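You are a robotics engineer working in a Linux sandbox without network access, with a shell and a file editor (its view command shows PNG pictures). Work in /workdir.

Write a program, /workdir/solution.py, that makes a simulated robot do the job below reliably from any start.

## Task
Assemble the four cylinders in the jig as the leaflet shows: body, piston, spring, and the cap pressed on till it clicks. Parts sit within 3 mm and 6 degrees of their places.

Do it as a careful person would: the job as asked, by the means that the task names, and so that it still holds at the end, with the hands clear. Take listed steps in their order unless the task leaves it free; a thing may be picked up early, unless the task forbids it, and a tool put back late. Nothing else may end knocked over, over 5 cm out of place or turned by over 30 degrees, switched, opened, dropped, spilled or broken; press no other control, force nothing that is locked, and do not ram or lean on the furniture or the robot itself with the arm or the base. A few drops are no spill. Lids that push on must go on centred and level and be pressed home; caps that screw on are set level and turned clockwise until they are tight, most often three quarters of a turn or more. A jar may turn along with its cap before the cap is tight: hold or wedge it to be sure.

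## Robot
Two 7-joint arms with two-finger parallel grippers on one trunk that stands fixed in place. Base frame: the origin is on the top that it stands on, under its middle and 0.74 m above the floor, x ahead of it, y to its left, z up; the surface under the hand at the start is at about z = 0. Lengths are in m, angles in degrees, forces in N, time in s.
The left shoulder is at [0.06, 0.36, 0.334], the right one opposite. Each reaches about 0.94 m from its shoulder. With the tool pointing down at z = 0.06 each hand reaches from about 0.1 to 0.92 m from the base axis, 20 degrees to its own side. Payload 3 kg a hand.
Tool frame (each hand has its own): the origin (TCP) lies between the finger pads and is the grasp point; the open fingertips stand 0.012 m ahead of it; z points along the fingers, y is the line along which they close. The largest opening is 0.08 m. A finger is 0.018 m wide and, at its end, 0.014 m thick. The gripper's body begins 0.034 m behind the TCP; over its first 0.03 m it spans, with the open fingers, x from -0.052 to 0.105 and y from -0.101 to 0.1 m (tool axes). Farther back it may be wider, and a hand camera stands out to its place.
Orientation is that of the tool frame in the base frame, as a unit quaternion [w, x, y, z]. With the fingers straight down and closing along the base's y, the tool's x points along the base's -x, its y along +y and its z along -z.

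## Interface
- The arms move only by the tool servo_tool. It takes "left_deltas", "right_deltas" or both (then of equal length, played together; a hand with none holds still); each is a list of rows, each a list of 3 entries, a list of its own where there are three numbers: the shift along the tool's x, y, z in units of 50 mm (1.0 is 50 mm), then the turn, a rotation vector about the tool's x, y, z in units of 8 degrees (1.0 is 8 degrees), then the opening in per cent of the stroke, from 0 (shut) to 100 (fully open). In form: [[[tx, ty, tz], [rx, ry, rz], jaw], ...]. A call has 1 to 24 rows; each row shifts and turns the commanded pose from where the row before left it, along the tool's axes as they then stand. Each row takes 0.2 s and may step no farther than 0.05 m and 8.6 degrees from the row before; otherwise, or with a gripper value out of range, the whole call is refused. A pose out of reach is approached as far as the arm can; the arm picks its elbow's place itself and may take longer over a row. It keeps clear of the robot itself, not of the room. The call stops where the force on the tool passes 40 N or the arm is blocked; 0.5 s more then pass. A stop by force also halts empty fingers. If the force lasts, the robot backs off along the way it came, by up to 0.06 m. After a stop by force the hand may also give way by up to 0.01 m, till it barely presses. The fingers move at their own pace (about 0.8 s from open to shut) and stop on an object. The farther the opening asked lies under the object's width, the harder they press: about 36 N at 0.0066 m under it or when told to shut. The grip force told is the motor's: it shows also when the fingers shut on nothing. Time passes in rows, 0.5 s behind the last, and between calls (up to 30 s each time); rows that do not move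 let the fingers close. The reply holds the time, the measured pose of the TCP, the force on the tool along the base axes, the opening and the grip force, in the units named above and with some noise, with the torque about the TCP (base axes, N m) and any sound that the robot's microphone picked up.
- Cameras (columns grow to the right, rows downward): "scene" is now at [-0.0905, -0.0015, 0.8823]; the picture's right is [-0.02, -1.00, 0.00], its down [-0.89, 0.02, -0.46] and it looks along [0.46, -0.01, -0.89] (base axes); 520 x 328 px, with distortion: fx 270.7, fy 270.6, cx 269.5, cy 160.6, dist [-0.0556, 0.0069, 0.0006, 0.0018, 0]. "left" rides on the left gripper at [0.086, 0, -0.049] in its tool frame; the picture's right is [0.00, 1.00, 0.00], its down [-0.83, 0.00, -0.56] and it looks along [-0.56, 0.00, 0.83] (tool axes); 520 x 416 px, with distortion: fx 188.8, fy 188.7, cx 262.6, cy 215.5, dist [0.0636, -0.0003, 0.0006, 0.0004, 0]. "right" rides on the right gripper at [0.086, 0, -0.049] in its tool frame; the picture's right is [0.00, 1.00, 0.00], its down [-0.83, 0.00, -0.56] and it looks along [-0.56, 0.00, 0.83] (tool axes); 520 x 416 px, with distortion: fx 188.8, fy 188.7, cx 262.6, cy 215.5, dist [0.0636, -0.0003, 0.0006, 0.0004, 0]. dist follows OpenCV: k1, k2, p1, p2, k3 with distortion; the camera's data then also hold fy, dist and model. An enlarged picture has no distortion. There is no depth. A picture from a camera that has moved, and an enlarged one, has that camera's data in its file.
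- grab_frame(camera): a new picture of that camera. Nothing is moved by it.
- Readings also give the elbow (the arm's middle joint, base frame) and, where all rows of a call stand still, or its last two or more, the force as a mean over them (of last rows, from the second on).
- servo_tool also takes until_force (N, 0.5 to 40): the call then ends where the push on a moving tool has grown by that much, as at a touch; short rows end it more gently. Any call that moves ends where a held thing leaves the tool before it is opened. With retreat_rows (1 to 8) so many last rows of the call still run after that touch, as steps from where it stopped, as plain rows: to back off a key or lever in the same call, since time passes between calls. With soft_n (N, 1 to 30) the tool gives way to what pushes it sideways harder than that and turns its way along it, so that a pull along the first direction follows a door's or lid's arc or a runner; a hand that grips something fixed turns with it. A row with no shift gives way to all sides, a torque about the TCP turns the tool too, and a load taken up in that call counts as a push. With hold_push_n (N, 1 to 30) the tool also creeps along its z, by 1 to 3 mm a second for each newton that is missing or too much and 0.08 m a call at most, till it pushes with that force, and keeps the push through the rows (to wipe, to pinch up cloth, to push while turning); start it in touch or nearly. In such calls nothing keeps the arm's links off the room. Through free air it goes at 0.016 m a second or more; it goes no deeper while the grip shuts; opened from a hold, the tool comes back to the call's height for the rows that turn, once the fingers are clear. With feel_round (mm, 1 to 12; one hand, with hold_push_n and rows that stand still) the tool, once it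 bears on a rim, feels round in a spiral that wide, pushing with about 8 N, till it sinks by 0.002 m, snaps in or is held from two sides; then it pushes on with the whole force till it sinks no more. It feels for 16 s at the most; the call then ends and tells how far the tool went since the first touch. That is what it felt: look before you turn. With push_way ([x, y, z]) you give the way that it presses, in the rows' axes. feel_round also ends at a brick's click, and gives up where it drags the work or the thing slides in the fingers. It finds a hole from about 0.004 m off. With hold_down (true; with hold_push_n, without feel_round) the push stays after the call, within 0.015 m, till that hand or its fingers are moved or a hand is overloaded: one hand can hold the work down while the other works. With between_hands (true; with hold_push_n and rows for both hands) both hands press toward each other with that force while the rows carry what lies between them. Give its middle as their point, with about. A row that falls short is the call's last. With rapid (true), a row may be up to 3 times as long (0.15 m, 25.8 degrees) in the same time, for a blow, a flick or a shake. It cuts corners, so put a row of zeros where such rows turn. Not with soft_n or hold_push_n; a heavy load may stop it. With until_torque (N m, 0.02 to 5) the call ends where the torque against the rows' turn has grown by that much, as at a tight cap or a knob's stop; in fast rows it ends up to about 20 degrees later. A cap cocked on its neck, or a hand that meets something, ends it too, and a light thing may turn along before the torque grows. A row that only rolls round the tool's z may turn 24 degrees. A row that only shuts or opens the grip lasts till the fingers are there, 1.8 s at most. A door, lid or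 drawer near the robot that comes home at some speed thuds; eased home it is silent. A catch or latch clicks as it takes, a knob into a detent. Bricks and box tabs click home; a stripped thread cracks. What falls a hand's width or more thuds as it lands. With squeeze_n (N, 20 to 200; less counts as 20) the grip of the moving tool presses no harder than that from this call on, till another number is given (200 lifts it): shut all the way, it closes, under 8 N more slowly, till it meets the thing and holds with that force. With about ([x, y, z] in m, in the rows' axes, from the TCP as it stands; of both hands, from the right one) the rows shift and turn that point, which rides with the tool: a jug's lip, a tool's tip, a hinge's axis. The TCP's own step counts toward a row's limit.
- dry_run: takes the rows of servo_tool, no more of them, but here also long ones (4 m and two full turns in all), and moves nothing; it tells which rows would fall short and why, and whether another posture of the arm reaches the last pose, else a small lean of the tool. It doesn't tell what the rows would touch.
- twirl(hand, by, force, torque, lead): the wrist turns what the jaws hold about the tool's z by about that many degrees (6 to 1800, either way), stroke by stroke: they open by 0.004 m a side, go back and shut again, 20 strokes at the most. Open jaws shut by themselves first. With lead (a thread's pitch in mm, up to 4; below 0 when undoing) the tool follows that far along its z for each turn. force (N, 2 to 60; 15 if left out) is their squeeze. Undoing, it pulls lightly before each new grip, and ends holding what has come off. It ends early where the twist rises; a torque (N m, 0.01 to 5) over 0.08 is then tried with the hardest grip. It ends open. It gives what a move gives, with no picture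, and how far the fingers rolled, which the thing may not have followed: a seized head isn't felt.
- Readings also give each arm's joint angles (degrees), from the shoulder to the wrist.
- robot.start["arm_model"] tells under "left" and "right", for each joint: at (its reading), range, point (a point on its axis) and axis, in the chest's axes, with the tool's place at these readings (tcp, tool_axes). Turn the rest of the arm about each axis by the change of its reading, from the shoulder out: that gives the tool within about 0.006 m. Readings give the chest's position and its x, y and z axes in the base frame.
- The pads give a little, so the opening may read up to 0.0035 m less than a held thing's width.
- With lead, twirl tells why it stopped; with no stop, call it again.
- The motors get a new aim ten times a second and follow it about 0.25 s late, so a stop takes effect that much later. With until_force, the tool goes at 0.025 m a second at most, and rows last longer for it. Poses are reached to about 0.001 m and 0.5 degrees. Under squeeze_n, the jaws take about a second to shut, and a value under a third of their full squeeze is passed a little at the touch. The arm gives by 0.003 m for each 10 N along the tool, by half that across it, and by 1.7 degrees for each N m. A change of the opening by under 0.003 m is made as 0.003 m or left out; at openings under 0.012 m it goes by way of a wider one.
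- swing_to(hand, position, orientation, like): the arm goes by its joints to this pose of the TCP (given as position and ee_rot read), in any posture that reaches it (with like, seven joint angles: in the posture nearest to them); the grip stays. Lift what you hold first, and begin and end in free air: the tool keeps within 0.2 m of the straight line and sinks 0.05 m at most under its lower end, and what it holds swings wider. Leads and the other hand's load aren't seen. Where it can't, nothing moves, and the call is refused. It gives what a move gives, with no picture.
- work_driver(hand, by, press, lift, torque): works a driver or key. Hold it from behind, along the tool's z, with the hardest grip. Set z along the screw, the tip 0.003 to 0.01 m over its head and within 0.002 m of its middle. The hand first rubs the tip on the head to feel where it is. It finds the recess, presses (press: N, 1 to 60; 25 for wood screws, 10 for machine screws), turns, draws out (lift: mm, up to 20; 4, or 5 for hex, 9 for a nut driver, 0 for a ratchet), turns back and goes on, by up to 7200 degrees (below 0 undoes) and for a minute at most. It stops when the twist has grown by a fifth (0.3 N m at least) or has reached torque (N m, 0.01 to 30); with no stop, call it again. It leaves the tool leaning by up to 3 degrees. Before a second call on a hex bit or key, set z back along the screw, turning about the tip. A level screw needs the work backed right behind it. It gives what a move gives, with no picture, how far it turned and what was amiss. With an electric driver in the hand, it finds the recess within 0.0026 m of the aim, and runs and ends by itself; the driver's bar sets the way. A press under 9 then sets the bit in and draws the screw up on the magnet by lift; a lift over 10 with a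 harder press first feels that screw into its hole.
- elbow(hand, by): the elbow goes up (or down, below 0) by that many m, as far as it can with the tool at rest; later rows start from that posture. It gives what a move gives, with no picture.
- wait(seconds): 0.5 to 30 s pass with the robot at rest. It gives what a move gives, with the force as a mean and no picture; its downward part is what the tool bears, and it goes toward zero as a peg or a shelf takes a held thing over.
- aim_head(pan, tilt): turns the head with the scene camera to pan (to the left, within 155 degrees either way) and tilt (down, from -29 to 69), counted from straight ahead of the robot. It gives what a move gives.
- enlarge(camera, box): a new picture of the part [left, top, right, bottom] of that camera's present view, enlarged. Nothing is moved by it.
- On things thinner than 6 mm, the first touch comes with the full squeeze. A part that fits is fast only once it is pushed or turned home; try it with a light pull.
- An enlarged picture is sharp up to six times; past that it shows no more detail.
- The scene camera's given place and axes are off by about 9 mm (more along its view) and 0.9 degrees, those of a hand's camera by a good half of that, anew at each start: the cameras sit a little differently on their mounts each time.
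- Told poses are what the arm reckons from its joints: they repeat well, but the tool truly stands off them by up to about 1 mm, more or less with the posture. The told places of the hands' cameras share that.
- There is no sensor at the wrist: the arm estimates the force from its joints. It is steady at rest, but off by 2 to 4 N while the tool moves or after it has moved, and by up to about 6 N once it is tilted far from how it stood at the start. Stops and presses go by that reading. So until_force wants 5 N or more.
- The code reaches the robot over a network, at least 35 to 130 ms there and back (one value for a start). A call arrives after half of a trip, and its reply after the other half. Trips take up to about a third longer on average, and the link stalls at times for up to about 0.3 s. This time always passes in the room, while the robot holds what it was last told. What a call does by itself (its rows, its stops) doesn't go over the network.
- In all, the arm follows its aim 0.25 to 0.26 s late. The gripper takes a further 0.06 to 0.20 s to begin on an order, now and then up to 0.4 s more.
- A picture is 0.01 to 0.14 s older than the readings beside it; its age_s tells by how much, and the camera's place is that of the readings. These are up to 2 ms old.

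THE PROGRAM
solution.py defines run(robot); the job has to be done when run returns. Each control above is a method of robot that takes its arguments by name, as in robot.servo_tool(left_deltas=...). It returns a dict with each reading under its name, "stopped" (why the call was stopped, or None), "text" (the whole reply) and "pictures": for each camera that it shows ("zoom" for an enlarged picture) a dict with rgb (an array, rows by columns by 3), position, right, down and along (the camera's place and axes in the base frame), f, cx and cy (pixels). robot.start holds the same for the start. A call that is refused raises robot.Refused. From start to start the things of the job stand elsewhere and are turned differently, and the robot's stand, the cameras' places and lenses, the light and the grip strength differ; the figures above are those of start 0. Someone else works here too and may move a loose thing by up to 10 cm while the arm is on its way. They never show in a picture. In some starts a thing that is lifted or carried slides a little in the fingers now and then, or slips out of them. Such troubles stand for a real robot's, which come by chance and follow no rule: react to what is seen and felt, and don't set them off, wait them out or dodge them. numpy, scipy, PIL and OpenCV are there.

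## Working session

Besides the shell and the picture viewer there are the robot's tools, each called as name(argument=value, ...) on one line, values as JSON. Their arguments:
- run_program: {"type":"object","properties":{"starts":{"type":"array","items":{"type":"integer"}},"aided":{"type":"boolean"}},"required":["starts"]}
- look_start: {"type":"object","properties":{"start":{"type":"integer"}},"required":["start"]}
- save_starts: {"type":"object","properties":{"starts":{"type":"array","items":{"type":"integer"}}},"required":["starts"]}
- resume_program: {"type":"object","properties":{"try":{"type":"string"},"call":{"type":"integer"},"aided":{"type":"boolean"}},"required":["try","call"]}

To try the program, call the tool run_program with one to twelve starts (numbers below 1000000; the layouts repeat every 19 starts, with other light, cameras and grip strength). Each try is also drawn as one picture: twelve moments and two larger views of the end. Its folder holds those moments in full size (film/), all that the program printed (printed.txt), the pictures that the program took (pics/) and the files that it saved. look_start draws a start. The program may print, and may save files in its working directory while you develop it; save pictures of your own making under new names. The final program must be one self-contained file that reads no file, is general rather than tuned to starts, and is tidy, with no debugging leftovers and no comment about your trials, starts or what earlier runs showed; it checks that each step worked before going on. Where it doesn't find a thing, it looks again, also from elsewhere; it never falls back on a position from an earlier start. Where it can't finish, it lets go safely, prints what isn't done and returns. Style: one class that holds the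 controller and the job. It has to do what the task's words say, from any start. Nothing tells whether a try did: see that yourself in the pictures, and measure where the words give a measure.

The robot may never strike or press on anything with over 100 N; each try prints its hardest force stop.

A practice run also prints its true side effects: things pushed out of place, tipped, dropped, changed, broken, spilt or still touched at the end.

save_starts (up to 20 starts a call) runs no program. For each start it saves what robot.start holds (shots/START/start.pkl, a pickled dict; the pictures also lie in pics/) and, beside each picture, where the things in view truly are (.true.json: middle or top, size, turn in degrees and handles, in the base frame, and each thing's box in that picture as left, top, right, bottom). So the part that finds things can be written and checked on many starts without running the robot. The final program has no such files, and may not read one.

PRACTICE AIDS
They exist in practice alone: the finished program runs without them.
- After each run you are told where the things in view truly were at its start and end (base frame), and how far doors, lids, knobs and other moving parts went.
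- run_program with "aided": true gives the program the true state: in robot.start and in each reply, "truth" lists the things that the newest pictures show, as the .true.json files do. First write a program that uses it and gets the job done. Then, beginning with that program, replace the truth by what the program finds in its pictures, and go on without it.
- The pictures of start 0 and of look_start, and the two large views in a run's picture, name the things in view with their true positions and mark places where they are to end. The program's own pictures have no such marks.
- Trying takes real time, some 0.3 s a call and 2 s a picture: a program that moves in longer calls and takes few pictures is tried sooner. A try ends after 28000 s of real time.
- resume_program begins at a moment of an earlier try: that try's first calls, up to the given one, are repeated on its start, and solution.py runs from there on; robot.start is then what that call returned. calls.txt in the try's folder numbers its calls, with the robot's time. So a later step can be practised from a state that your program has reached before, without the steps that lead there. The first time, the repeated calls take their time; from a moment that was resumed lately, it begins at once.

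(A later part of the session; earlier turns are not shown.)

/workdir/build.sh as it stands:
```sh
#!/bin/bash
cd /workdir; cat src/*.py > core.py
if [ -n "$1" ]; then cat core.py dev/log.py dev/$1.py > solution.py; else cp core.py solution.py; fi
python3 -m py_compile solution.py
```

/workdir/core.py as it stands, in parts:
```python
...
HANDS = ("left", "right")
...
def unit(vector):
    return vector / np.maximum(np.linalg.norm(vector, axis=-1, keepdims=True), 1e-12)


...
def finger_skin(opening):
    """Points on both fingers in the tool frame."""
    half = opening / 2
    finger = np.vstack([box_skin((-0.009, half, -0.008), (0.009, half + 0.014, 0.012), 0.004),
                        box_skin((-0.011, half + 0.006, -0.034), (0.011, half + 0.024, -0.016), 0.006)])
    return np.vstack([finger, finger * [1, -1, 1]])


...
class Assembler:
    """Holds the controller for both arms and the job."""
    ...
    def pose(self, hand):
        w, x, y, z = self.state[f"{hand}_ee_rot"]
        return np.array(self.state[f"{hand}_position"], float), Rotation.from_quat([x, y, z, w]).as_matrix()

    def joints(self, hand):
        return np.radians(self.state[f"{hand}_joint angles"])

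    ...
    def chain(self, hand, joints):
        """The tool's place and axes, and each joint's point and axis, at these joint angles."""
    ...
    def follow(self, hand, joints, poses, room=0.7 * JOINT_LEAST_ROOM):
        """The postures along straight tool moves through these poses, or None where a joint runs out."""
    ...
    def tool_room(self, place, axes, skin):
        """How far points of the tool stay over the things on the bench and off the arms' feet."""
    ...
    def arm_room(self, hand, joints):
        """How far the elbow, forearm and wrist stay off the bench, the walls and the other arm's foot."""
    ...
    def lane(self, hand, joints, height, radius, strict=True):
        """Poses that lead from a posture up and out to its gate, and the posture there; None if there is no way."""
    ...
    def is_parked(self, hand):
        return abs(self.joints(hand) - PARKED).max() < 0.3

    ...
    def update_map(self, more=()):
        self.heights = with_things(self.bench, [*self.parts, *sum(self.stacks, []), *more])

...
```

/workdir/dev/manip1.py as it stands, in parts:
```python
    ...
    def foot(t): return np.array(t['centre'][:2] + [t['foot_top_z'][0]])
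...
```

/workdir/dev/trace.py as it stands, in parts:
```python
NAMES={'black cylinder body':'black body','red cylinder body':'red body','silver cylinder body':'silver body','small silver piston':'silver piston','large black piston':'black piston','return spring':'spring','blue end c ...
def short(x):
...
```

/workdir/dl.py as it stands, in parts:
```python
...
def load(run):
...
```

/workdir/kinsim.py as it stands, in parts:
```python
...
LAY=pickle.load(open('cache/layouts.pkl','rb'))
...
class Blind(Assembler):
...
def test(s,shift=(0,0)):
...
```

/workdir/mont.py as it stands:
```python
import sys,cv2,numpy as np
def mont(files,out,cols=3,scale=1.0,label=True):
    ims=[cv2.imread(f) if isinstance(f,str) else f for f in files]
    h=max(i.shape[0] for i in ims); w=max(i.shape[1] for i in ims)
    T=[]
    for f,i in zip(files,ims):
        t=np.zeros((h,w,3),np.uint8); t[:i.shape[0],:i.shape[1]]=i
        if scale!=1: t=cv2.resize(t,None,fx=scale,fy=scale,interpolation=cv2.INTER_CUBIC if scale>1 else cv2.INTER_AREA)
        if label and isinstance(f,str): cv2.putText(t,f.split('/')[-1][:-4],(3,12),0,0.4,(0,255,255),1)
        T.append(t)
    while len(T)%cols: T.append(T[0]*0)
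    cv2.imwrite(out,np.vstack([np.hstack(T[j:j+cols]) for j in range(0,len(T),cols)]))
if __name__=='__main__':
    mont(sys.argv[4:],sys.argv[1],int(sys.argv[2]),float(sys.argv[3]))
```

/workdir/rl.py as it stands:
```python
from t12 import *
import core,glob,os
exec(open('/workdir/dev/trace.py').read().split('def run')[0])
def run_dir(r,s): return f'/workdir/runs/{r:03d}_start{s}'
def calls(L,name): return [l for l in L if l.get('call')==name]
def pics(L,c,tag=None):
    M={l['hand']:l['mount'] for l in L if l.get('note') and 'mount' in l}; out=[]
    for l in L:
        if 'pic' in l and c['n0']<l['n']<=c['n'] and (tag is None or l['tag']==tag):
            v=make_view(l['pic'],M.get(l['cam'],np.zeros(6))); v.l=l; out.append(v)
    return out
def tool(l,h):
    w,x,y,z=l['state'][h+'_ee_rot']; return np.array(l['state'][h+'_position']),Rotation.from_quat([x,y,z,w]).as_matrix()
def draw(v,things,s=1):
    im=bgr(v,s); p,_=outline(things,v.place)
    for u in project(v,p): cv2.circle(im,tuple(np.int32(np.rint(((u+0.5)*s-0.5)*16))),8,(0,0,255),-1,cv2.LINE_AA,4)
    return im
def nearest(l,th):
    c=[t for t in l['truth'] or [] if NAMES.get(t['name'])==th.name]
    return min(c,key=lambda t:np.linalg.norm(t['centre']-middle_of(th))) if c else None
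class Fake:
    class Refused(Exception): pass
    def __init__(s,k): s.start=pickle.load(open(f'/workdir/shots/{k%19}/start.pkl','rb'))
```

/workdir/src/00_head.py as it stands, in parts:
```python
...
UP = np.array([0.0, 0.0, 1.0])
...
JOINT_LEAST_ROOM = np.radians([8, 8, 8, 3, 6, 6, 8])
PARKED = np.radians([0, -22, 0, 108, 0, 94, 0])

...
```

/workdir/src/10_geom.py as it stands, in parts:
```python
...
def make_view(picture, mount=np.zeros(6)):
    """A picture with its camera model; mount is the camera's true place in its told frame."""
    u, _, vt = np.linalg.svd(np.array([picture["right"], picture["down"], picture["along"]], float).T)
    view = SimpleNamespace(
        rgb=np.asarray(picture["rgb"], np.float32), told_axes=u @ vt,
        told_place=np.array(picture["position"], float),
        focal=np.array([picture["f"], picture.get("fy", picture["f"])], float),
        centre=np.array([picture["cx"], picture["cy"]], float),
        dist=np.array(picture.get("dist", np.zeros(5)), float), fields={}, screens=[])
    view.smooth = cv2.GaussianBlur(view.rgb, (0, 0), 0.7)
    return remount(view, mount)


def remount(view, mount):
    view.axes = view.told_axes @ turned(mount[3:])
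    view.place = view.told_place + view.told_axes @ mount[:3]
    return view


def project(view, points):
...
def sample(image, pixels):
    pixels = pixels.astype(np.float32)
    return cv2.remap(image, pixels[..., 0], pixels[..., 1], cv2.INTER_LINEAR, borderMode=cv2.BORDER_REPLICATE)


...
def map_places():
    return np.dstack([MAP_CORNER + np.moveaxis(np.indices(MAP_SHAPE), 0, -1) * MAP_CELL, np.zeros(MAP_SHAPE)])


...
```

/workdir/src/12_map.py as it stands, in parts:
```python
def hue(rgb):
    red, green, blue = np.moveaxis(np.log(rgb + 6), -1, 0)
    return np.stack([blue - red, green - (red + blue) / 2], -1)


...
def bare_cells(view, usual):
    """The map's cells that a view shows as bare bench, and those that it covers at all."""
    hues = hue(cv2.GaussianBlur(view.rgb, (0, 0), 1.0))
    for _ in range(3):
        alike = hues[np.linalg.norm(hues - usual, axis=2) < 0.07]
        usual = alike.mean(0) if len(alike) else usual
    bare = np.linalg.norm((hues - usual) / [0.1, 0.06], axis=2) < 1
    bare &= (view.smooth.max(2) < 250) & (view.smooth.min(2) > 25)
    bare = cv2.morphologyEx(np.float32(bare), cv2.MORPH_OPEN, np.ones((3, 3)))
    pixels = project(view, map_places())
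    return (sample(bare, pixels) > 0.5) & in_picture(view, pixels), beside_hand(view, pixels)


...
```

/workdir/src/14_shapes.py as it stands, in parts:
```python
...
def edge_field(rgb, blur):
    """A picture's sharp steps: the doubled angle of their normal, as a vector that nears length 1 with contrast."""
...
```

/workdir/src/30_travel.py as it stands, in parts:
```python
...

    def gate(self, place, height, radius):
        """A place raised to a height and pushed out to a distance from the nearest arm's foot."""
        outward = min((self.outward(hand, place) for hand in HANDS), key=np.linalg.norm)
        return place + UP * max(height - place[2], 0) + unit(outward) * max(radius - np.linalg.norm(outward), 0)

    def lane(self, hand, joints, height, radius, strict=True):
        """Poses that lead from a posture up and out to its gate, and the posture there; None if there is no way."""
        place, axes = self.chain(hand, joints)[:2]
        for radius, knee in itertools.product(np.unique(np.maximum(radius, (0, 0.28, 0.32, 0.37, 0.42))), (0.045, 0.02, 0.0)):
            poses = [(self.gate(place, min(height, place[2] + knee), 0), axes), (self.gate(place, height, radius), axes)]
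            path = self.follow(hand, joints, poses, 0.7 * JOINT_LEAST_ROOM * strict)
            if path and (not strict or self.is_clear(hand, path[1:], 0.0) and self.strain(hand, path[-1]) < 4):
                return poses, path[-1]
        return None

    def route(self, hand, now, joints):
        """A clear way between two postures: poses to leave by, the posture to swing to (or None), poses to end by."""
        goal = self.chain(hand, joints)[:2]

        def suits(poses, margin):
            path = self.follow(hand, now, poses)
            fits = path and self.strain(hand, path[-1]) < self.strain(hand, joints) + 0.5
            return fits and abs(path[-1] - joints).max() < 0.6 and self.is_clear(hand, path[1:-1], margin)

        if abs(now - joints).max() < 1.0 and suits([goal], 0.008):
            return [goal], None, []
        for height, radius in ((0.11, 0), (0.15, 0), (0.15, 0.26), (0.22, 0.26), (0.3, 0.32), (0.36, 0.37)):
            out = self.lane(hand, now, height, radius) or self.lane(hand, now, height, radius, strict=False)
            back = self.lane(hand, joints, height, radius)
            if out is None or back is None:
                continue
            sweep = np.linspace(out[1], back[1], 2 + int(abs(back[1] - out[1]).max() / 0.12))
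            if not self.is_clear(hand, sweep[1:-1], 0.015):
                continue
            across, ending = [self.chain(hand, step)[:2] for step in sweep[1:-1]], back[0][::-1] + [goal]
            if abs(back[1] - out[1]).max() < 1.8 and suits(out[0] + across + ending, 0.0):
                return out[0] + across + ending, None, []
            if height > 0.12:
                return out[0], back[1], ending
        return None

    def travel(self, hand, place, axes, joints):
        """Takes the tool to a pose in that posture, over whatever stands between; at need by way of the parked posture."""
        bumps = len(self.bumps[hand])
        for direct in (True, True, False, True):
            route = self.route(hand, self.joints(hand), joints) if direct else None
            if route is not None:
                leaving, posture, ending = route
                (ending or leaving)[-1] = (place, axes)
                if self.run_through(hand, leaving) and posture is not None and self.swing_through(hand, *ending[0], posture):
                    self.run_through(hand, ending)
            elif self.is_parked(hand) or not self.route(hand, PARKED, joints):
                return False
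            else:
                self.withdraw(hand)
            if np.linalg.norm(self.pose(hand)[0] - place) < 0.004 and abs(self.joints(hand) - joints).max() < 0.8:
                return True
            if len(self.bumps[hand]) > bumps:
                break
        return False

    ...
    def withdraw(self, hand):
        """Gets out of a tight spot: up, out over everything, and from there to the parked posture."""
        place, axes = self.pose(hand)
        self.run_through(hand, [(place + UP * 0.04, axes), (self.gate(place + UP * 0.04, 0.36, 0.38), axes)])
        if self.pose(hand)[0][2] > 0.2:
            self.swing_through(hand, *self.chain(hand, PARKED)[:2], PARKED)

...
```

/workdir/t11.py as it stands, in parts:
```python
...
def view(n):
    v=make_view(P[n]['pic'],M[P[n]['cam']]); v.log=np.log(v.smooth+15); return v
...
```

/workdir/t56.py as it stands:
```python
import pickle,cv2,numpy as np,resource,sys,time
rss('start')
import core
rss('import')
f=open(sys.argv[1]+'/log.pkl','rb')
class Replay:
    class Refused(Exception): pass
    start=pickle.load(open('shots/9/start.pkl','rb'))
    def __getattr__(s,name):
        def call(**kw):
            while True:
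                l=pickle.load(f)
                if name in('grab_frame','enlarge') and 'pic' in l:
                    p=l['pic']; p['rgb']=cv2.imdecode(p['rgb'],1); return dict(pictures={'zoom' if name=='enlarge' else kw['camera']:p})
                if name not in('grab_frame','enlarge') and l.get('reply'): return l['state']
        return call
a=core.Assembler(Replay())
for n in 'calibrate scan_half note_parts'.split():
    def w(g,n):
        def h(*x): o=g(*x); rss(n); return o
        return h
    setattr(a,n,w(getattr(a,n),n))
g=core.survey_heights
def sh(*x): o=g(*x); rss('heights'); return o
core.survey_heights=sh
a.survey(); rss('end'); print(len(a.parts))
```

```bash
cd /workdir && cat >> rl.py <<'E'
def rebuild(L,n,s=0):
    "an Assembler as it was after robot call n"
    a=Assembler(Fake(s))
    for l in L:
        if l['n']>n: break
        if l.get('reply'): a.state=l['state']
        if 'mount' in l: a.mount[l['hand']]=l['mount']; a.jig[l['hand']]=l['jig']
        if 'bench' in l: a.bench=np.float32(l['bench'])
        if 'call' in l: a.parts,a.stacks,a.seats=l['parts'],l['stacks'],l['seats']
    a.update_map(); return a
E
cat > t57.py <<'E'
from rl import *
L=load(run_dir(22,15))
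c=[c for c in calls(L,'measure') if c['n0']==395][0]; v=pics(L,c)[0]
from mont import mont
w=[x for x in pics(L,dict(n0=402,n=410),'scan')][:2]
mont([bgr(v)]+[bgr(x) for x in w],'v/a.png',3)
L=load(run_dir(22,9)); a=rebuild(L,395,9)
c=[c for c in calls(L,'travel') if c['n0']==395][0]; h,p,R,q=c['args']; print(short(q),short(a.joints(h)))
now=a.joints(h)
path=a.follow(h,now,[(p,R)]); print(path and [(round(a.tool_room(*a.chain(h,x)[:2],a.hand_skin),3),round(a.arm_room(h,x),3)) for x in path], path and short(path[-1]))
for height, radius in ((0.11, 0), (0.15, 0), (0.15, 0.26), (0.22, 0.26), (0.3, 0.32), (0.36, 0.37)):
    out=a.lane(h,now,height,radius); o2=a.lane(h,now,height,radius,False); back=a.lane(h,q,height,radius)
    print(height,radius,out and short(out[1]),o2 and short(o2[1]),back and short(back[1]))
    if (out or o2) and back: print('   ',[(round(a.tool_room(*a.chain(h,x)[:2],a.hand_skin),3),round(a.arm_room(h,x),3)) for x in np.linspace((out or o2)[1],back[1],6)])
print(np.degrees(a.arm[h].range))
E
python3 t57.py
```

```text
q[75, 41, -4, 109, -9, 11, 21] q[62, 67, 22, 45, -21, 78, 3]
[(np.float64(0.046), np.float64(0.012)), (np.float64(0.024), np.float64(0.026)), (np.float64(0.01), np.float64(0.044)), (np.float64(0.016), np.float64(0.046))] q[60, 42, 9, 107, -36, 14, 40]
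0.11 0 q[62, 67, 22, 45, -21, 78, 3] q[62, 67, 22, 45, -21, 78, 3] q[74, 35, -3, 111, -9, 15, 20]
    [(np.float64(0.046), np.float64(0.012)), (np.float64(-0.004), np.float64(-0.013)), (np.float64(-0.045), np.float64(-0.022)), (np.float64(-0.06), np.float64(-0.014)), (np.float64(-0.039), np.float64(0.017)), (np.float64(0.016), np.float64(0.046))]
0.15 0 q[62, 64, 23, 45, -21, 82, 3] q[62, 64, 23, 45, -21, 82, 3] q[74, 30, -2, 112, -9, 19, 20]
    [(np.float64(0.046), np.float64(0.012)), (np.float64(-0.004), np.float64(-0.014)), (np.float64(-0.045), np.float64(-0.023)), (np.float64(-0.06), np.float64(-0.016)), (np.float64(-0.039), np.float64(0.016)), (np.float64(0.016), np.float64(0.046))]
0.15 0.26 q[63, 70, 22, 34, -21, 86, 0] q[63, 70, 22, 34, -21, 86, 0] q[70, 30, -1, 111, -8, 19, 16]
    [(np.float64(0.09), np.float64(0.028)), (np.float64(0.044), np.float64(0.0)), (np.float64(0.008), np.float64(-0.005)), (np.float64(-0.005), np.float64(0.001)), (np.float64(0.017), np.float64(0.031)), (np.float64(0.079), np.float64(0.078))]
0.22 0.26 None None q[69, 23, 0, 111, -7, 26, 14]
0.3 0.32 None None q[63, 17, 1, 106, -3, 36, 6]
0.36 0.37 None None q[59, 16, 1, 100, 0, 44, 0]
[[-164.  164.]
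 [ -99.   99.]
 [-164.  164.]
 [   6.  174.]
 [-164.  164.]
 [ -33.  179.]
 [-209.  119.]]
```

View /workdir/v/a.png

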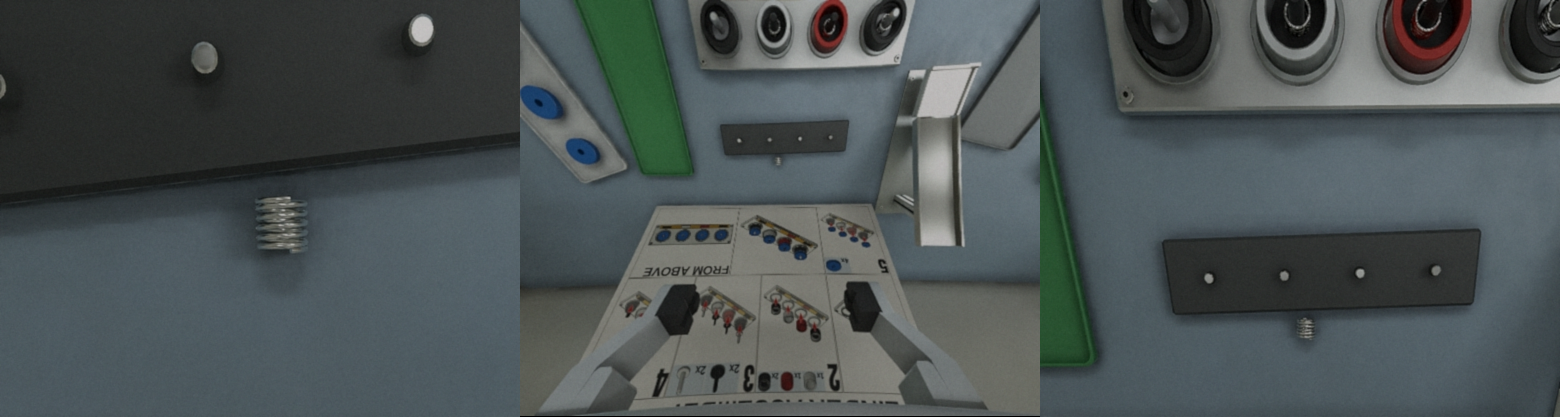

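```bash
cd /workdir && grep -h "leant\|hardest press" runs/02[12]_*/trace.txt | cut -c1-260 | head; cat > t58.py <<'E'
from rl import *
a=Assembler(Fake(0)); O=[]
for d in sorted(glob.glob('runs/02[12]_*')):
    for l in load(d):
        if l.get('reply'):
            a.state=l['state']
            for h,o in (HANDS,HANDS[::-1]):
                if a.is_parked(o) and not a.is_parked(h):
                    pts=a.chain(h,a.joints(h))[2]; M=np.array([pts[3],(pts[3]+pts[4])/2,pts[4],pts[6]])
                    p,R=a.pose(o); S=p+np.vstack([a.hand_skin,finger_skin(0.06)])@R.T
                    D=np.linalg.norm(M[:,None]-S,axis=2).min(1); O.append((round(D.min(),3),int(D.argmin()),d[5:],l['n'],h,short(a.pose(h)[0]),short(a.joints(h))))
for o in sorted(O)[:14]: print(*o)
print(len(O))
for q in ([0,-22,0,108,0,94,0],[0,-35,0,105,0,110,0],[0,-40,0,110,0,110,0],[0,-45,0,125,0,100,0],[-20,-22,0,108,0,94,0]):
    p,R,pts,_=a.chain('left',np.radians(q)); print(q,p,short(R),'elbow',pts[3],'wrist',pts[4])
E
python3 t58.py
```

```text
  #166 servo_tool t=223.6 right p=[0.4217, 0.3453, 0.1166] F=[-1.5, 0.1, -0.6] op=0.0532/0.0 q=[ 41.  78.  55.  41. -47.  78.  88.] stop=None ['the right wrist leant on something, up to 7 N']
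0.105 2 021_start1 486 left [364.9, -274.4, 292.8] q[51, 53, 23, 44, -7, 104, 33]
0.105 2 021_start1 487 left [365.2, -273.5, 292.8] q[51, 53, 23, 44, -7, 104, 33]
0.111 2 021_start1 439 left [447.4, -278.5, 289.8] q[57, 45, 0, 57, 7, 83, 56]
0.111 2 021_start1 442 left [447.3, -278.5, 290.3] q[57, 45, -1, 57, 7, 83, 56]
0.112 3 022_start15 198 right [437.9, 381.5, 357.2] q[65, 43, -10, 61, 40, 56, 116]
0.12 2 022_start9 404 left [406.2, -293.0, 289.9] q[46, 44, 25, 62, -10, 81, 66]
0.121 2 022_start9 407 left [405.9, -293.0, 289.6] q[46, 44, 25, 62, -10, 80, 66]
0.122 2 021_start8 720 left [407.4, -295.4, 289.6] q[61, 43, -1, 61, 7, 81, 59]
0.122 2 021_start8 721 left [406.8, -294.6, 289.4] q[60, 42, 0, 61, 8, 80, 59]
0.123 2 022_start18 172 right [417.7, 264.6, 283.2] q[42, 46, 22, 59, 2, 88, 59]
0.127 2 022_start18 163 right [405.1, 281.6, 288.8] q[46, 41, 22, 67, -7, 78, 65]
0.127 2 022_start18 164 right [405.8, 281.4, 288.8] q[46, 41, 22, 67, -7, 78, 65]
0.127 2 022_start18 165 right [405.7, 281.4, 288.8] q[46, 41, 22, 67, -7, 78, 65]
0.127 2 022_start18 167 right [405.7, 281.5, 288.8] q[46, 41, 22, 67, -7, 78, 65]
3234
[0, -22, 0, 108, 0, 94, 0] [0.4836 0.3602 0.5597] R(yaw -0 tilt -0) elbow [0.0182 0.3601 0.6576] wrist [0.3955 0.3602 0.7667]
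[0, -35, 0, 105, 0, 110, 0] [0.3671 0.3601 0.6418] R(yaw -0 tilt -0) elbow [-0.0536  0.3601  0.6399] wrist [0.279  0.3601 0.8488]
[0, -40, 0, 110, 0, 110, 0] [0.3408 0.3601 0.6307] R(yaw -0 tilt -0) elbow [-0.0799  0.3601  0.6288] wrist [0.2528 0.3601 0.8377]
[0, -45, 0, 125, 0, 100, 0] [0.3469 0.3601 0.5565] R(yaw -0 tilt -0) elbow [-0.105   0.3601  0.6155] wrist [0.2588 0.3601 0.7634]
[-20, -22, 0, 108, 0, 94, 0] [0.458  0.505  0.5597] R(yaw 20 tilt -0) elbow [0.0207 0.3458 0.6576] wrist [0.3753 0.4749 0.7667]
```

View /workdir/runs/022_start11/film.png

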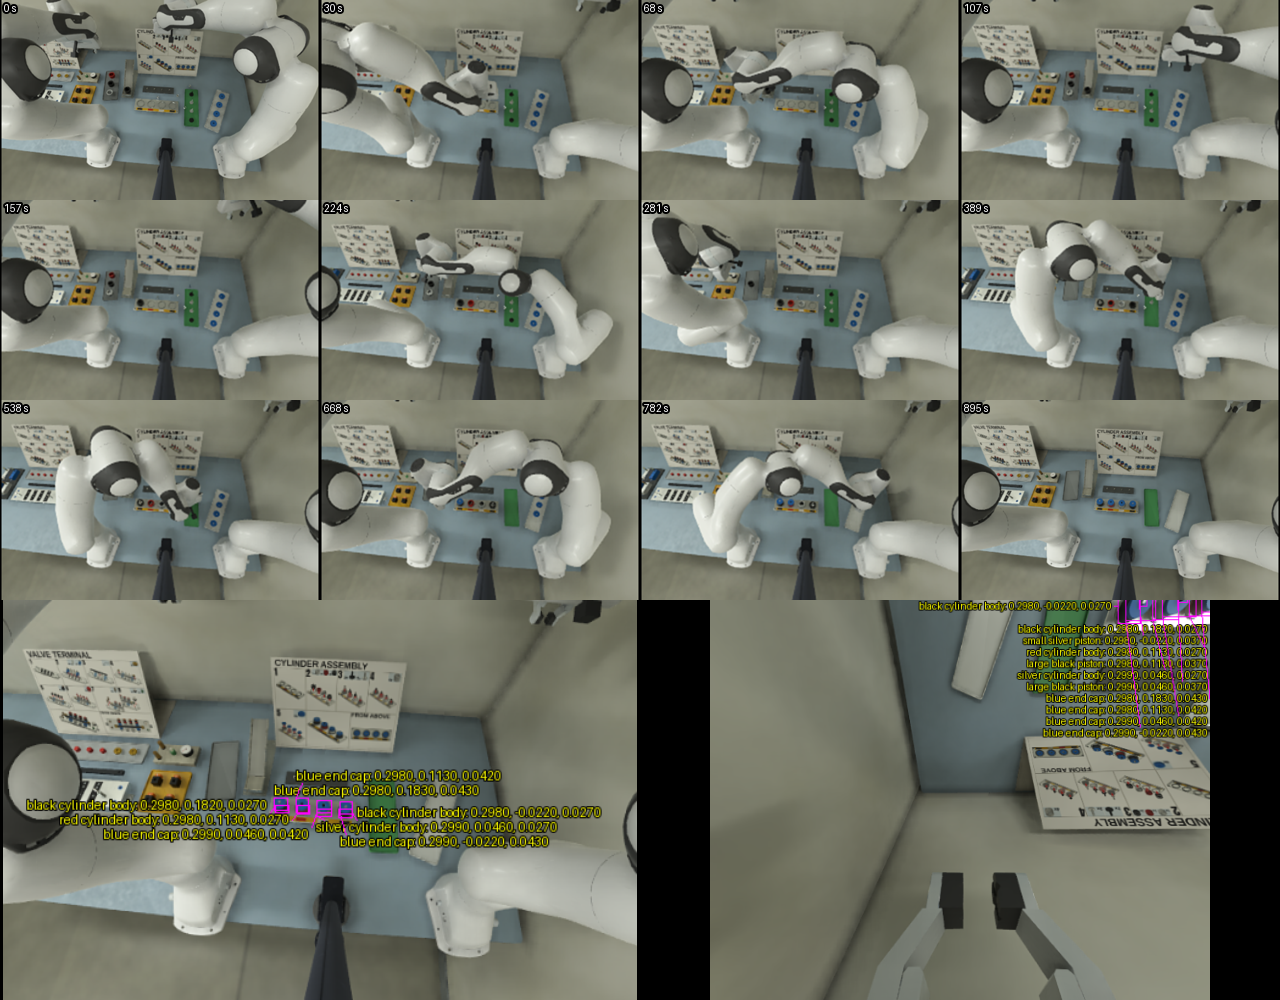

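```bash
cd /workdir && grep -n "smooth\|\.rgb\|fields" src/*.py | cut -c1-210
```

```text
src/10_geom.py:41:        dist=np.array(picture.get("dist", np.zeros(5)), float), fields={}, screens=[])
src/10_geom.py:42:    view.smooth = cv2.GaussianBlur(view.rgb, (0, 0), 0.7)
src/10_geom.py:64:    height, width = view.rgb.shape[:2]
src/10_geom.py:84:    profile = sample(view.smooth, pixels[:, None] + offsets[None, :, None] * normals[:, None])
src/10_geom.py:124:    red, green, blue = np.moveaxis(sample(view.smooth, pixels) + 8, -1, 0)
src/10_geom.py:187:    size = np.array(view.rgb.shape[1::-1])
src/12_map.py:17:    hues = [sample(hue(view.smooth), project(view, grid))[beside_hand(view, project(view, grid))] for view in views]
src/12_map.py:23:    hues = hue(cv2.GaussianBlur(view.rgb, (0, 0), 1.0))
src/12_map.py:28:    bare &= (view.smooth.max(2) < 250) & (view.smooth.min(2) > 25)
src/14_shapes.py:102:    if blur not in view.fields:
src/14_shapes.py:103:        view.fields[blur] = np.float32(edge_field(view.rgb, blur))
src/14_shapes.py:104:    if (blur, spread) not in view.fields:
src/14_shapes.py:105:        field = cv2.GaussianBlur(view.fields[blur], (0, 0), spread) * np.hypot(1, spread / np.hypot(blur, 0.5))
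src/14_shapes.py:106:        view.fields[blur, spread] = np.float32(field / np.maximum(np.linalg.norm(field, axis=2, keepdims=True), 1))
src/14_shapes.py:107:    return view.fields[blur, spread]
src/16_find.py:9:        colours.append(sample(view.smooth, pixels[None])[0][shown] / np.median(view.rgb @ GREY))
src/16_find.py:54:    grey = np.log(sample(view.rgb, project(view, middle_of(spring) + UP * 0.005 + around)).min(2) + 15)
src/16_find.py:66:    grey = np.log(sample(view.rgb, pixels).min(2) + 15)
src/40_calib.py:29:            column, row = project(self.lens_at(hand, place, axes), point) / self.lens[hand].rgb.shape[1::-1]
```

```bash
cd /workdir && python3 - <<'E'
def sub(f,a,b):
    s=open(f).read(); assert s.count(a)==1,(f,a,s.count(a)); open(f,'w').write(s.replace(a,b))
sub('src/10_geom.py','rgb=np.asarray(picture["rgb"], np.float32), told_axes','rgb=np.asarray(picture["rgb"], np.uint8), told_axes')
sub('src/10_geom.py','''    view.smooth = cv2.GaussianBlur(view.rgb, (0, 0), 0.7)
    return remount(view, mount)
''','''    return remount(view, mount)


def smoothed(view, blur=0.7):
    return cv2.GaussianBlur(np.float32(view.rgb), (0, 0), blur)
''')
sub('src/10_geom.py','sample(view.smooth, pixels[:, None]','sample(smoothed(view), pixels[:, None]')
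sub('src/10_geom.py','sample(view.smooth, pixels) + 8','sample(smoothed(view), pixels) + 8')
sub('src/10_geom.py','''    pixels = pixels.astype(np.float32)
    return cv2.remap(image,''','''    image, pixels = np.asarray(image, np.float32), np.asarray(pixels, np.float32)
    return cv2.remap(image,''')
sub('src/12_map.py','hue(view.smooth)','hue(smoothed(view))')
sub('src/12_map.py','hues = hue(cv2.GaussianBlur(view.rgb, (0, 0), 1.0))','rgb, hues = smoothed(view), hue(smoothed(view, 1.0))')
sub('src/12_map.py','(view.smooth.max(2) < 250) & (view.smooth.min(2) > 25)','(rgb.max(2) < 250) & (rgb.min(2) > 25)')
sub('src/12_map.py','''    pixels = project(view, map_places())
''','''    pixels = np.vstack([project(view, band) for band in np.array_split(map_places(), 12)])
''')
sub('src/14_shapes.py','''        view.fields[blur] = np.float32(edge_field(view.rgb, blur))
    if (blur, spread) not in view.fields:
        field = cv2.GaussianBlur(view.fields[blur], (0, 0), spread) * np.hypot(1, spread / np.hypot(blur, 0.5))
        view.fields[blur, spread] = np.float32(field / np.maximum(np.linalg.norm(field, axis=2, keepdims=True), 1))
    return view.fields[blur, spread]
''','''        view.fields[blur] = np.float16(edge_field(np.float32(view.rgb), blur))
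    field = cv2.GaussianBlur(np.float32(view.fields[blur]), (0, 0), spread) * float(np.hypot(1, spread / np.hypot(blur, 0.5)))
    return field / np.maximum(np.sqrt(field[..., :1] ** 2 + field[..., 1:] ** 2), 1)
''')
sub('src/16_find.py','sample(view.smooth, pixels[None])','sample(smoothed(view), pixels[None])')
sub('src/00_head.py','PARKED = np.radians([0, -22, 0, 108, 0, 94, 0])','PARKED = np.radians([0, -32, 0, 95, 0, 117, 0])')
sub('src/30_travel.py','''            route = self.route(hand, self.joints(hand), joints) if direct else None
''','''            route = self.route(hand, self.joints(hand), joints) if direct or self.is_parked(hand) else None
''')
sub('src/30_travel.py','abs(now - joints).max() < 1.0 and','abs(now - joints).max() < 1.3 and')
E
./build.sh trace; python3 t56.py runs/022_start9 2>&1 | tail -14; python3 -c "
from rl import *
a=Assembler(Fake(0)); print(a.chain('left',PARKED)[0],a.chain('left',PARKED)[2][3])"
```

```text
start now 43 peak 42 MB 0.1
import now 90 peak 90 MB 0.5
Traceback (most recent call last):
  File "/workdir/t56.py", line 27, in <module>
    a.survey(); rss('end'); print(len(a.parts))
    ~~~~~~~~^^
  File "/workdir/core.py", line 1217, in survey
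    self.park(hand)
    ~~~~~~~~~^^^^^^
  File "/workdir/core.py", line 1127, in park
    raise RuntimeError(f"the {hand} arm could not be raised out of the way")
RuntimeError: the left arm could not be raised out of the way
[0.3553 0.3601 0.6863] [-0.0374  0.3601  0.6454]
```

```bash
cd /workdir && sed -i 's/^a=core.Assembler(Replay())/core.PARKED=np.radians([0,-22,0,108,0,94,0]); core.Assembler.travel=core.Assembler.travel\na=core.Assembler(Replay())/' t56.py && python3 t56.py runs/022_start9 2>&1 | tail -14; sed -i 's/^print(short(q)/#/' t57.py
```

```text
calibrate now 131 peak 155 MB 1.0
scan_half now 131 peak 155 MB 1.8
calibrate now 139 peak 155 MB 2.2
scan_half now 145 peak 155 MB 3.2
heights now 199 peak 235 MB 5.9
note_parts now 201 peak 235 MB 10.1
note_parts now 201 peak 235 MB 13.3
note_parts now 201 peak 235 MB 16.5
note_parts now 201 peak 235 MB 17.6
note_parts now 201 peak 235 MB 19.7
note_parts now 201 peak 235 MB 21.8
note_parts now 188 peak 235 MB 23.3
end now 188 peak 235 MB 23.3
16
```

```bash
cd /workdir && (timeout 560 python3 kinsim.py "0,0" 0 3 4 6 7 9 11 > /tmp/k1.txt 2>&1 &) ; timeout 560 python3 kinsim.py "0,0" 10 12 13 14 16 17 18 > /tmp/k2.txt 2>&1; sleep 15; cat /tmp/k1.txt /tmp/k2.txt | cut -c1-330
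```

```text
0 (0.0, 0.0) [4, 4, 4, 4] 4 calls 305 swings 11 q4 162 maxstrain 0.8 tilts [-20, -20, -10, -10, -10, -10, -10, -10, -10, 15, 15, 15, 15, 15, 15, 15, 15, 30, 30, 42, 42, 46] [] slant0.2:spring down:spring[438.7, -122.3, 0.0] slant0.2:cap 27s
3 (0.0, 0.0) [4, 4, 4, 4] 4 calls 299 swings 14 q4 163 maxstrain 0.4 tilts [-20, -20, -20, -20, -20, -20, -10, -10, -10, -10, -10, -10, -10, -10, 15, 15, 15, 15, 15, 15] [] slant0.4:black piston slant0.2:cap 28s
4 (0.0, 0.0) [4, 4, 4, 4] 4 calls 285 swings 10 q4 165 maxstrain 1.0 tilts [-20, -20, 15, 15, 15, 15, 15, 15, 30, 30, 42, 42] [] slant0.2:red body slant0.2:black body slant0.2:cap 24s
6 (0.0, 0.0) [4, 4, 4, 4] 4 calls 294 swings 11 q4 160 maxstrain 0.6 tilts [-10, -10, -10, -10, -10, -10, 15, 15, 15, 15, 30, 30, 30, 30, 42, 42] [] slant0.2:black body slant0.2:black piston 26s
7 (0.0, 0.0) [4, 4, 4, 4] 4 calls 291 swings 8 q4 172 maxstrain 2.4 tilts [-10, -10, -10, -10, -10, -10, 15, 15, 15, 15, 15, 15, 30, 30] [] slant0.2:cap 25s
9 (0.0, 0.0) [4, 4, 4, 4] 4 calls 301 swings 16 q4 166 maxstrain 0.8 tilts [-20, -20, -20, -20, -20, -20, -20, -20, -10, -10, 30, 30, 30, 30, 42, 42] [] slant0.2:black body slant0.2:spring slant0.2:spring 29s
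11 (0.0, 0.0) [4, 4, 4, 4] 4 calls 298 swings 10 q4 166 maxstrain 0.7 tilts [-20, -20, -10, -10, -10, -10, 15, 15, 15, 15, 15, 15, 15, 15, 30, 30] ['reach', 'reach', 'reach', 'reach'] slant0.2:cap withdraw withdraw withdraw withdraw search:cap slant0.2:cap 28s
10 (0.0, 0.0) [4, 4, 4, 4] 4 calls 299 swings 8 q4 161 maxstrain 0.5 tilts [-22, -20, -20, -20, -20, -10, -10, 15, 15, 15, 15, 15, 15, 15, 15, 30, 30, 42] [] slant0.2:black body down:spring[486.2, -16.4, 0.0] slant0.2:cap 31s
12 (0.0, 0.0) [4, 4, 4, 4] 4 calls 299 swings 15 q4 165 maxstrain 0.8 tilts [-20, -20, -10, -10, -10, -10, -10, -10, 15, 15, 30, 30, 30, 30, 30, 30, 42, 42] [] slant0.2:black piston 27s
13 (0.0, 0.0) [4, 4, 4, 4] 4 calls 297 swings 10 q4 161 maxstrain 0.6 tilts [-22, -20, -20, -20, -20, -20, -20, -10, -10, -10, -10, 15, 15, 15, 15, 30, 30, 42] [] slant0.2:red body down:spring[506.2, -23.6, 0.0] 28s
14 (0.0, 0.0) [4, 4, 4, 4] 4 calls 291 swings 9 q4 162 maxstrain 0.5 tilts [-10, -10, -10, -10, -10, -10, 15, 15, 15, 15, 15, 15] [] slant0.2:cap 23s
16 (0.0, 0.0) [4, 4, 4, 4] 4 calls 283 swings 9 q4 161 maxstrain 0.6 tilts [-20, -20, -10, -10, -10, -10, -10, -10, 15, 15, 15, 15] [] slant0.2:red body slant0.2:silver body slant0.2:cap slant0.2:cap 24s
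17 (0.0, 0.0) [4, 4, 4, 4] 4 calls 279 swings 9 q4 165 maxstrain 0.7 tilts [-20, -20, -20, -20, -10, -10, 15, 15, 15, 15, 15, 15, 15, 15, 30, 30, 30, 30] [] 25s
18 (0.0, 0.0) [4, 4, 4, 4] 4 calls 321 swings 15 q4 170 maxstrain 1.1 tilts [-22, -10, -10, -10, -10, -10, -10, -10, -10, 15, 15, 15, 15, 15, 15, 15, 15, 30, 30, 42] [] slant0.2:silver body down:spring[176.4, 26.2, 0.0] slant0.2:cap 26s
```

```bash
cd /workdir && python3 - <<'E'
def sub(f,a,b):
    s=open(f).read(); assert s.count(a)==1,(f,a,s.count(a)); open(f,'w').write(s.replace(a,b))
sub('src/30_travel.py','''    def gate(self, place, height, radius):
        """A place raised to a height and pushed out to a distance from the nearest arm's foot."""
        outward = min((self.outward(hand, place) for hand in HANDS), key=np.linalg.norm)
''','''    def gate(self, hand, place, height, radius):
        """A place raised to a height; with a radius, also drawn in to easy reach and kept so far from the arms' feet."""
        outward = self.outward(hand, place)
        place = place - unit(outward) * max(np.linalg.norm(outward) - EASY_REACH, 0) * (radius > 0)
        outward = min((self.outward(arm, place) for arm in HANDS), key=np.linalg.norm)
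''')
sub('src/30_travel.py','''poses = [(self.gate(place, min(height, place[2] + knee), 0), axes), (self.gate(place, height, radius), axes)]''','''poses = [(self.gate(hand, place, min(height, place[2] + knee), 0), axes), (self.gate(hand, place, height, radius), axes)]''')
sub('src/30_travel.py','self.gate(place + UP * 0.04, 0.36, 0.38)','self.gate(hand, place + UP * 0.04, 0.36, 0.38)')
sub('src/00_head.py','PARKED = ','EASY_REACH = 0.68\nPARKED = ')
E
./build.sh trace; (timeout 560 python3 kinsim.py "0,0" 9 11 18 15 1 > /tmp/k1.txt 2>&1 &) ; timeout 560 python3 kinsim.py "-0.02,0.0" 9 11 18 2 5 > /tmp/k2.txt 2>&1; sleep 10; cat /tmp/k1.txt /tmp/k2.txt | sed 's/tilts [^]]*\]//' | cut -c1-330
```

```text
9 (0.0, 0.0) [4, 4, 4, 4] 4 calls 301 swings 16 q4 166 maxstrain 0.8  [] slant0.2:black body slant0.2:spring slant0.2:spring 31s
11 (0.0, 0.0) [4, 4, 4, 4] 4 calls 298 swings 14 q4 166 maxstrain 0.7  [] slant0.2:cap slant0.2:cap 29s
18 (0.0, 0.0) [4, 4, 4, 4] 4 calls 321 swings 15 q4 170 maxstrain 1.1  [] slant0.2:silver body down:spring[176.4, 26.2, 0.0] slant0.2:cap 28s
15 (0.0, 0.0) [4, 4, 4, 4] 4 calls 284 swings 8 q4 161 maxstrain 0.4  [] slant0.2:black body down:spring[160.0, -5.2, 0.0] slant0.2:cap 35s
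1 (0.0, 0.0) [4, 4, 4, 4] 4 calls 301 swings 7 q4 169 maxstrain 2.6  [] slant0.2:spring down:spring[176.4, 6.2, 0.0] withdraw down:spring[500.0, -234.8, 0.0] slant0.2:cap 30s
Not done: cylinder 3 from the left lacks cap.
Not done: cylinder 4 from the left lacks cap.
9 (-0.02, 0.0) [4, 4, 3, 3] 2 calls 247 swings 12 q4 162 maxstrain 1.1  [] slant0.2:silver body slant0.2:spring search:cap search:cap search:cap search:cap search:cap search:cap search:cap search:cap search:cap search:cap search:cap search:cap search:cap search:cap search:cap search:cap 54s
11 (-0.02, 0.0) [4, 4, 4, 4] 4 calls 293 swings 10 q4 166 maxstrain 0.9  [] slant0.2:cap 29s
18 (-0.02, 0.0) [4, 4, 4, 4] 4 calls 305 swings 14 q4 170 maxstrain 1.7  [] slant0.2:black piston down:spring[466.2, 16.4, 0.0] slant0.2:cap 28s
2 (-0.02, 0.0) [4, 4, 4, 4] 4 calls 312 swings 12 q4 169 maxstrain 0.5  [] slant0.2:silver piston down:spring[500.0, 94.8, 0.0] slant0.2:black body slant0.2:cap 36s
5 (-0.02, 0.0) [4, 4, 4, 4] 4 calls 328 swings 14 q4 169 maxstrain 1.3  [] down:spring[468.5, -160.0, 0.0] withdraw down:spring[442.6, -184.5, 0.0] slant0.2:cap slant0.2:cap 31s
```

```bash
cd /workdir && cat > t59.py <<'E'
from kinsim import *
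for s in range(19):
    J,bench,T=LAY[s]; d=sorted((round(np.hypot(t['centre'][0]-0.06,abs(t['centre'][1])-0.36),3),NAMES[t['name']]) for t in T)[:2]
    print(s,np.round(J['left'],3),d)
import core
og=Blind.plan_grasp
def pg(self,thing,seat,hands):
    o=og(self,thing,seat,hands)
    if thing.name=='cap': print(short(thing),seat,hands,o and short(list(o)))
    return o
Blind.plan_grasp=pg
core.TRIES_PER_STEP=2
test(9,(-0.02,0))
E
python3 t59.py | cut -c1-200
```

```text
0 [ 0.261 -0.021  0.014  0.001] [(np.float64(0.168), 'cap'), (np.float64(0.228), 'silver body')]
1 [0.262 0.08  0.014 0.002] [(np.float64(0.152), 'cap'), (np.float64(0.158), 'spring')]
2 [ 0.261 -0.22   0.014 -0.002] [(np.float64(0.261), 'black piston'), (np.float64(0.263), 'cap')]
3 [ 0.262 -0.021  0.014 -0.001] [(np.float64(0.182), 'black piston'), (np.float64(0.207), 'silver body')]
4 [0.261 0.03  0.014 0.001] [(np.float64(0.164), 'silver body'), (np.float64(0.23), 'cap')]
5 [ 0.262 -0.02   0.014 -0.001] [(np.float64(0.245), 'black piston'), (np.float64(0.258), 'cap')]
6 [ 0.262  0.08   0.014 -0.002] [(np.float64(0.179), 'cap'), (np.float64(0.247), 'cap')]
7 [ 0.262 -0.02   0.014 -0.001] [(np.float64(0.201), 'black piston'), (np.float64(0.206), 'spring')]
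8 [ 0.262  0.03   0.014 -0.002] [(np.float64(0.212), 'cap'), (np.float64(0.228), 'silver body')]
9 [ 0.211  0.08   0.014 -0.   ] [(np.float64(0.162), 'cap'), (np.float64(0.178), 'spring')]
10 [ 0.261  0.079  0.014 -0.006] [(np.float64(0.179), 'cap'), (np.float64(0.208), 'silver body')]
11 [0.262 0.08  0.014 0.002] [(np.float64(0.165), 'cap'), (np.float64(0.215), 'cap')]
12 [ 0.262 -0.119  0.014  0.002] [(np.float64(0.22), 'black piston'), (np.float64(0.249), 'cap')]
13 [ 0.261  0.079  0.014 -0.001] [(np.float64(0.183), 'cap'), (np.float64(0.189), 'silver body')]
14 [ 0.262  0.03   0.014 -0.002] [(np.float64(0.166), 'spring'), (np.float64(0.288), 'black piston')]
15 [ 0.261  0.08   0.014 -0.001] [(np.float64(0.195), 'cap'), (np.float64(0.21), 'silver body')]
16 [ 0.262  0.03   0.014 -0.002] [(np.float64(0.201), 'silver body'), (np.float64(0.23), 'cap')]
17 [ 0.262 -0.02   0.014  0.   ] [(np.float64(0.196), 'silver body'), (np.float64(0.229), 'black piston')]
18 [ 0.261 -0.02   0.014 -0.001] [(np.float64(0.226), 'black piston'), (np.float64(0.243), 'silver body')]
<cap [327.0, -284.0, 4.0] ax[0.0, 0.0, 1.0]> 0 ('left', 'right') [right, [327.0, -284.0, 23.4], R(yaw 45 tilt 30), q[22, 16, -2, 157, -20, 37, -6]]
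<cap [327.0, -284.0, 4.0] ax[0.0, 0.0, 1.0]> 0 ['right'] [right, [327.0, -284.0, 23.4], R(yaw 45 tilt 30), q[22, 16, -2, 157, -20, 37, -6]]
<cap [259.0, -294.0, 4.0] ax[0.0, 0.0, 1.0]> 1 ('left', 'right') [left, [259.0, -294.0, 23.4], R(yaw -45 tilt 30), q[69, 70, 1, 50, 11, 88, 21]]
<cap [259.0, -294.0, 4.0] ax[0.0, 0.0, 1.0]> 1 ['left'] [left, [259.0, -294.0, 23.4], R(yaw -45 tilt 30), q[69, 70, 1, 50, 11, 88, 21]]
<cap [192.0, -305.0, 4.0] ax[0.0, 0.0, 1.0]> 2 ('left', 'right') None
<cap [192.0, -305.0, 4.0] ax[0.0, 0.0, 1.0]> 2 ('left', 'right') None
<cap [192.0, -305.0, 4.0] ax[0.0, 0.0, 1.0]> 3 ('left', 'right') None
<cap [192.0, -305.0, 4.0] ax[0.0, 0.0, 1.0]> 3 ('left', 'right') None
Not done: cylinder 3 from the left lacks cap.
Not done: cylinder 4 from the left lacks cap.
9 (-0.02, 0) [4, 4, 3, 3] 2 calls 247 swings 12 q4 162 maxstrain 1.1 tilts [-10, -10, -10, -10, 15, 15, 15, 15, 30, 30, 30, 30, 30, 30, 30, 30, 42, 42] [] slant0.2:silver body slant0.2:spring search:c
```

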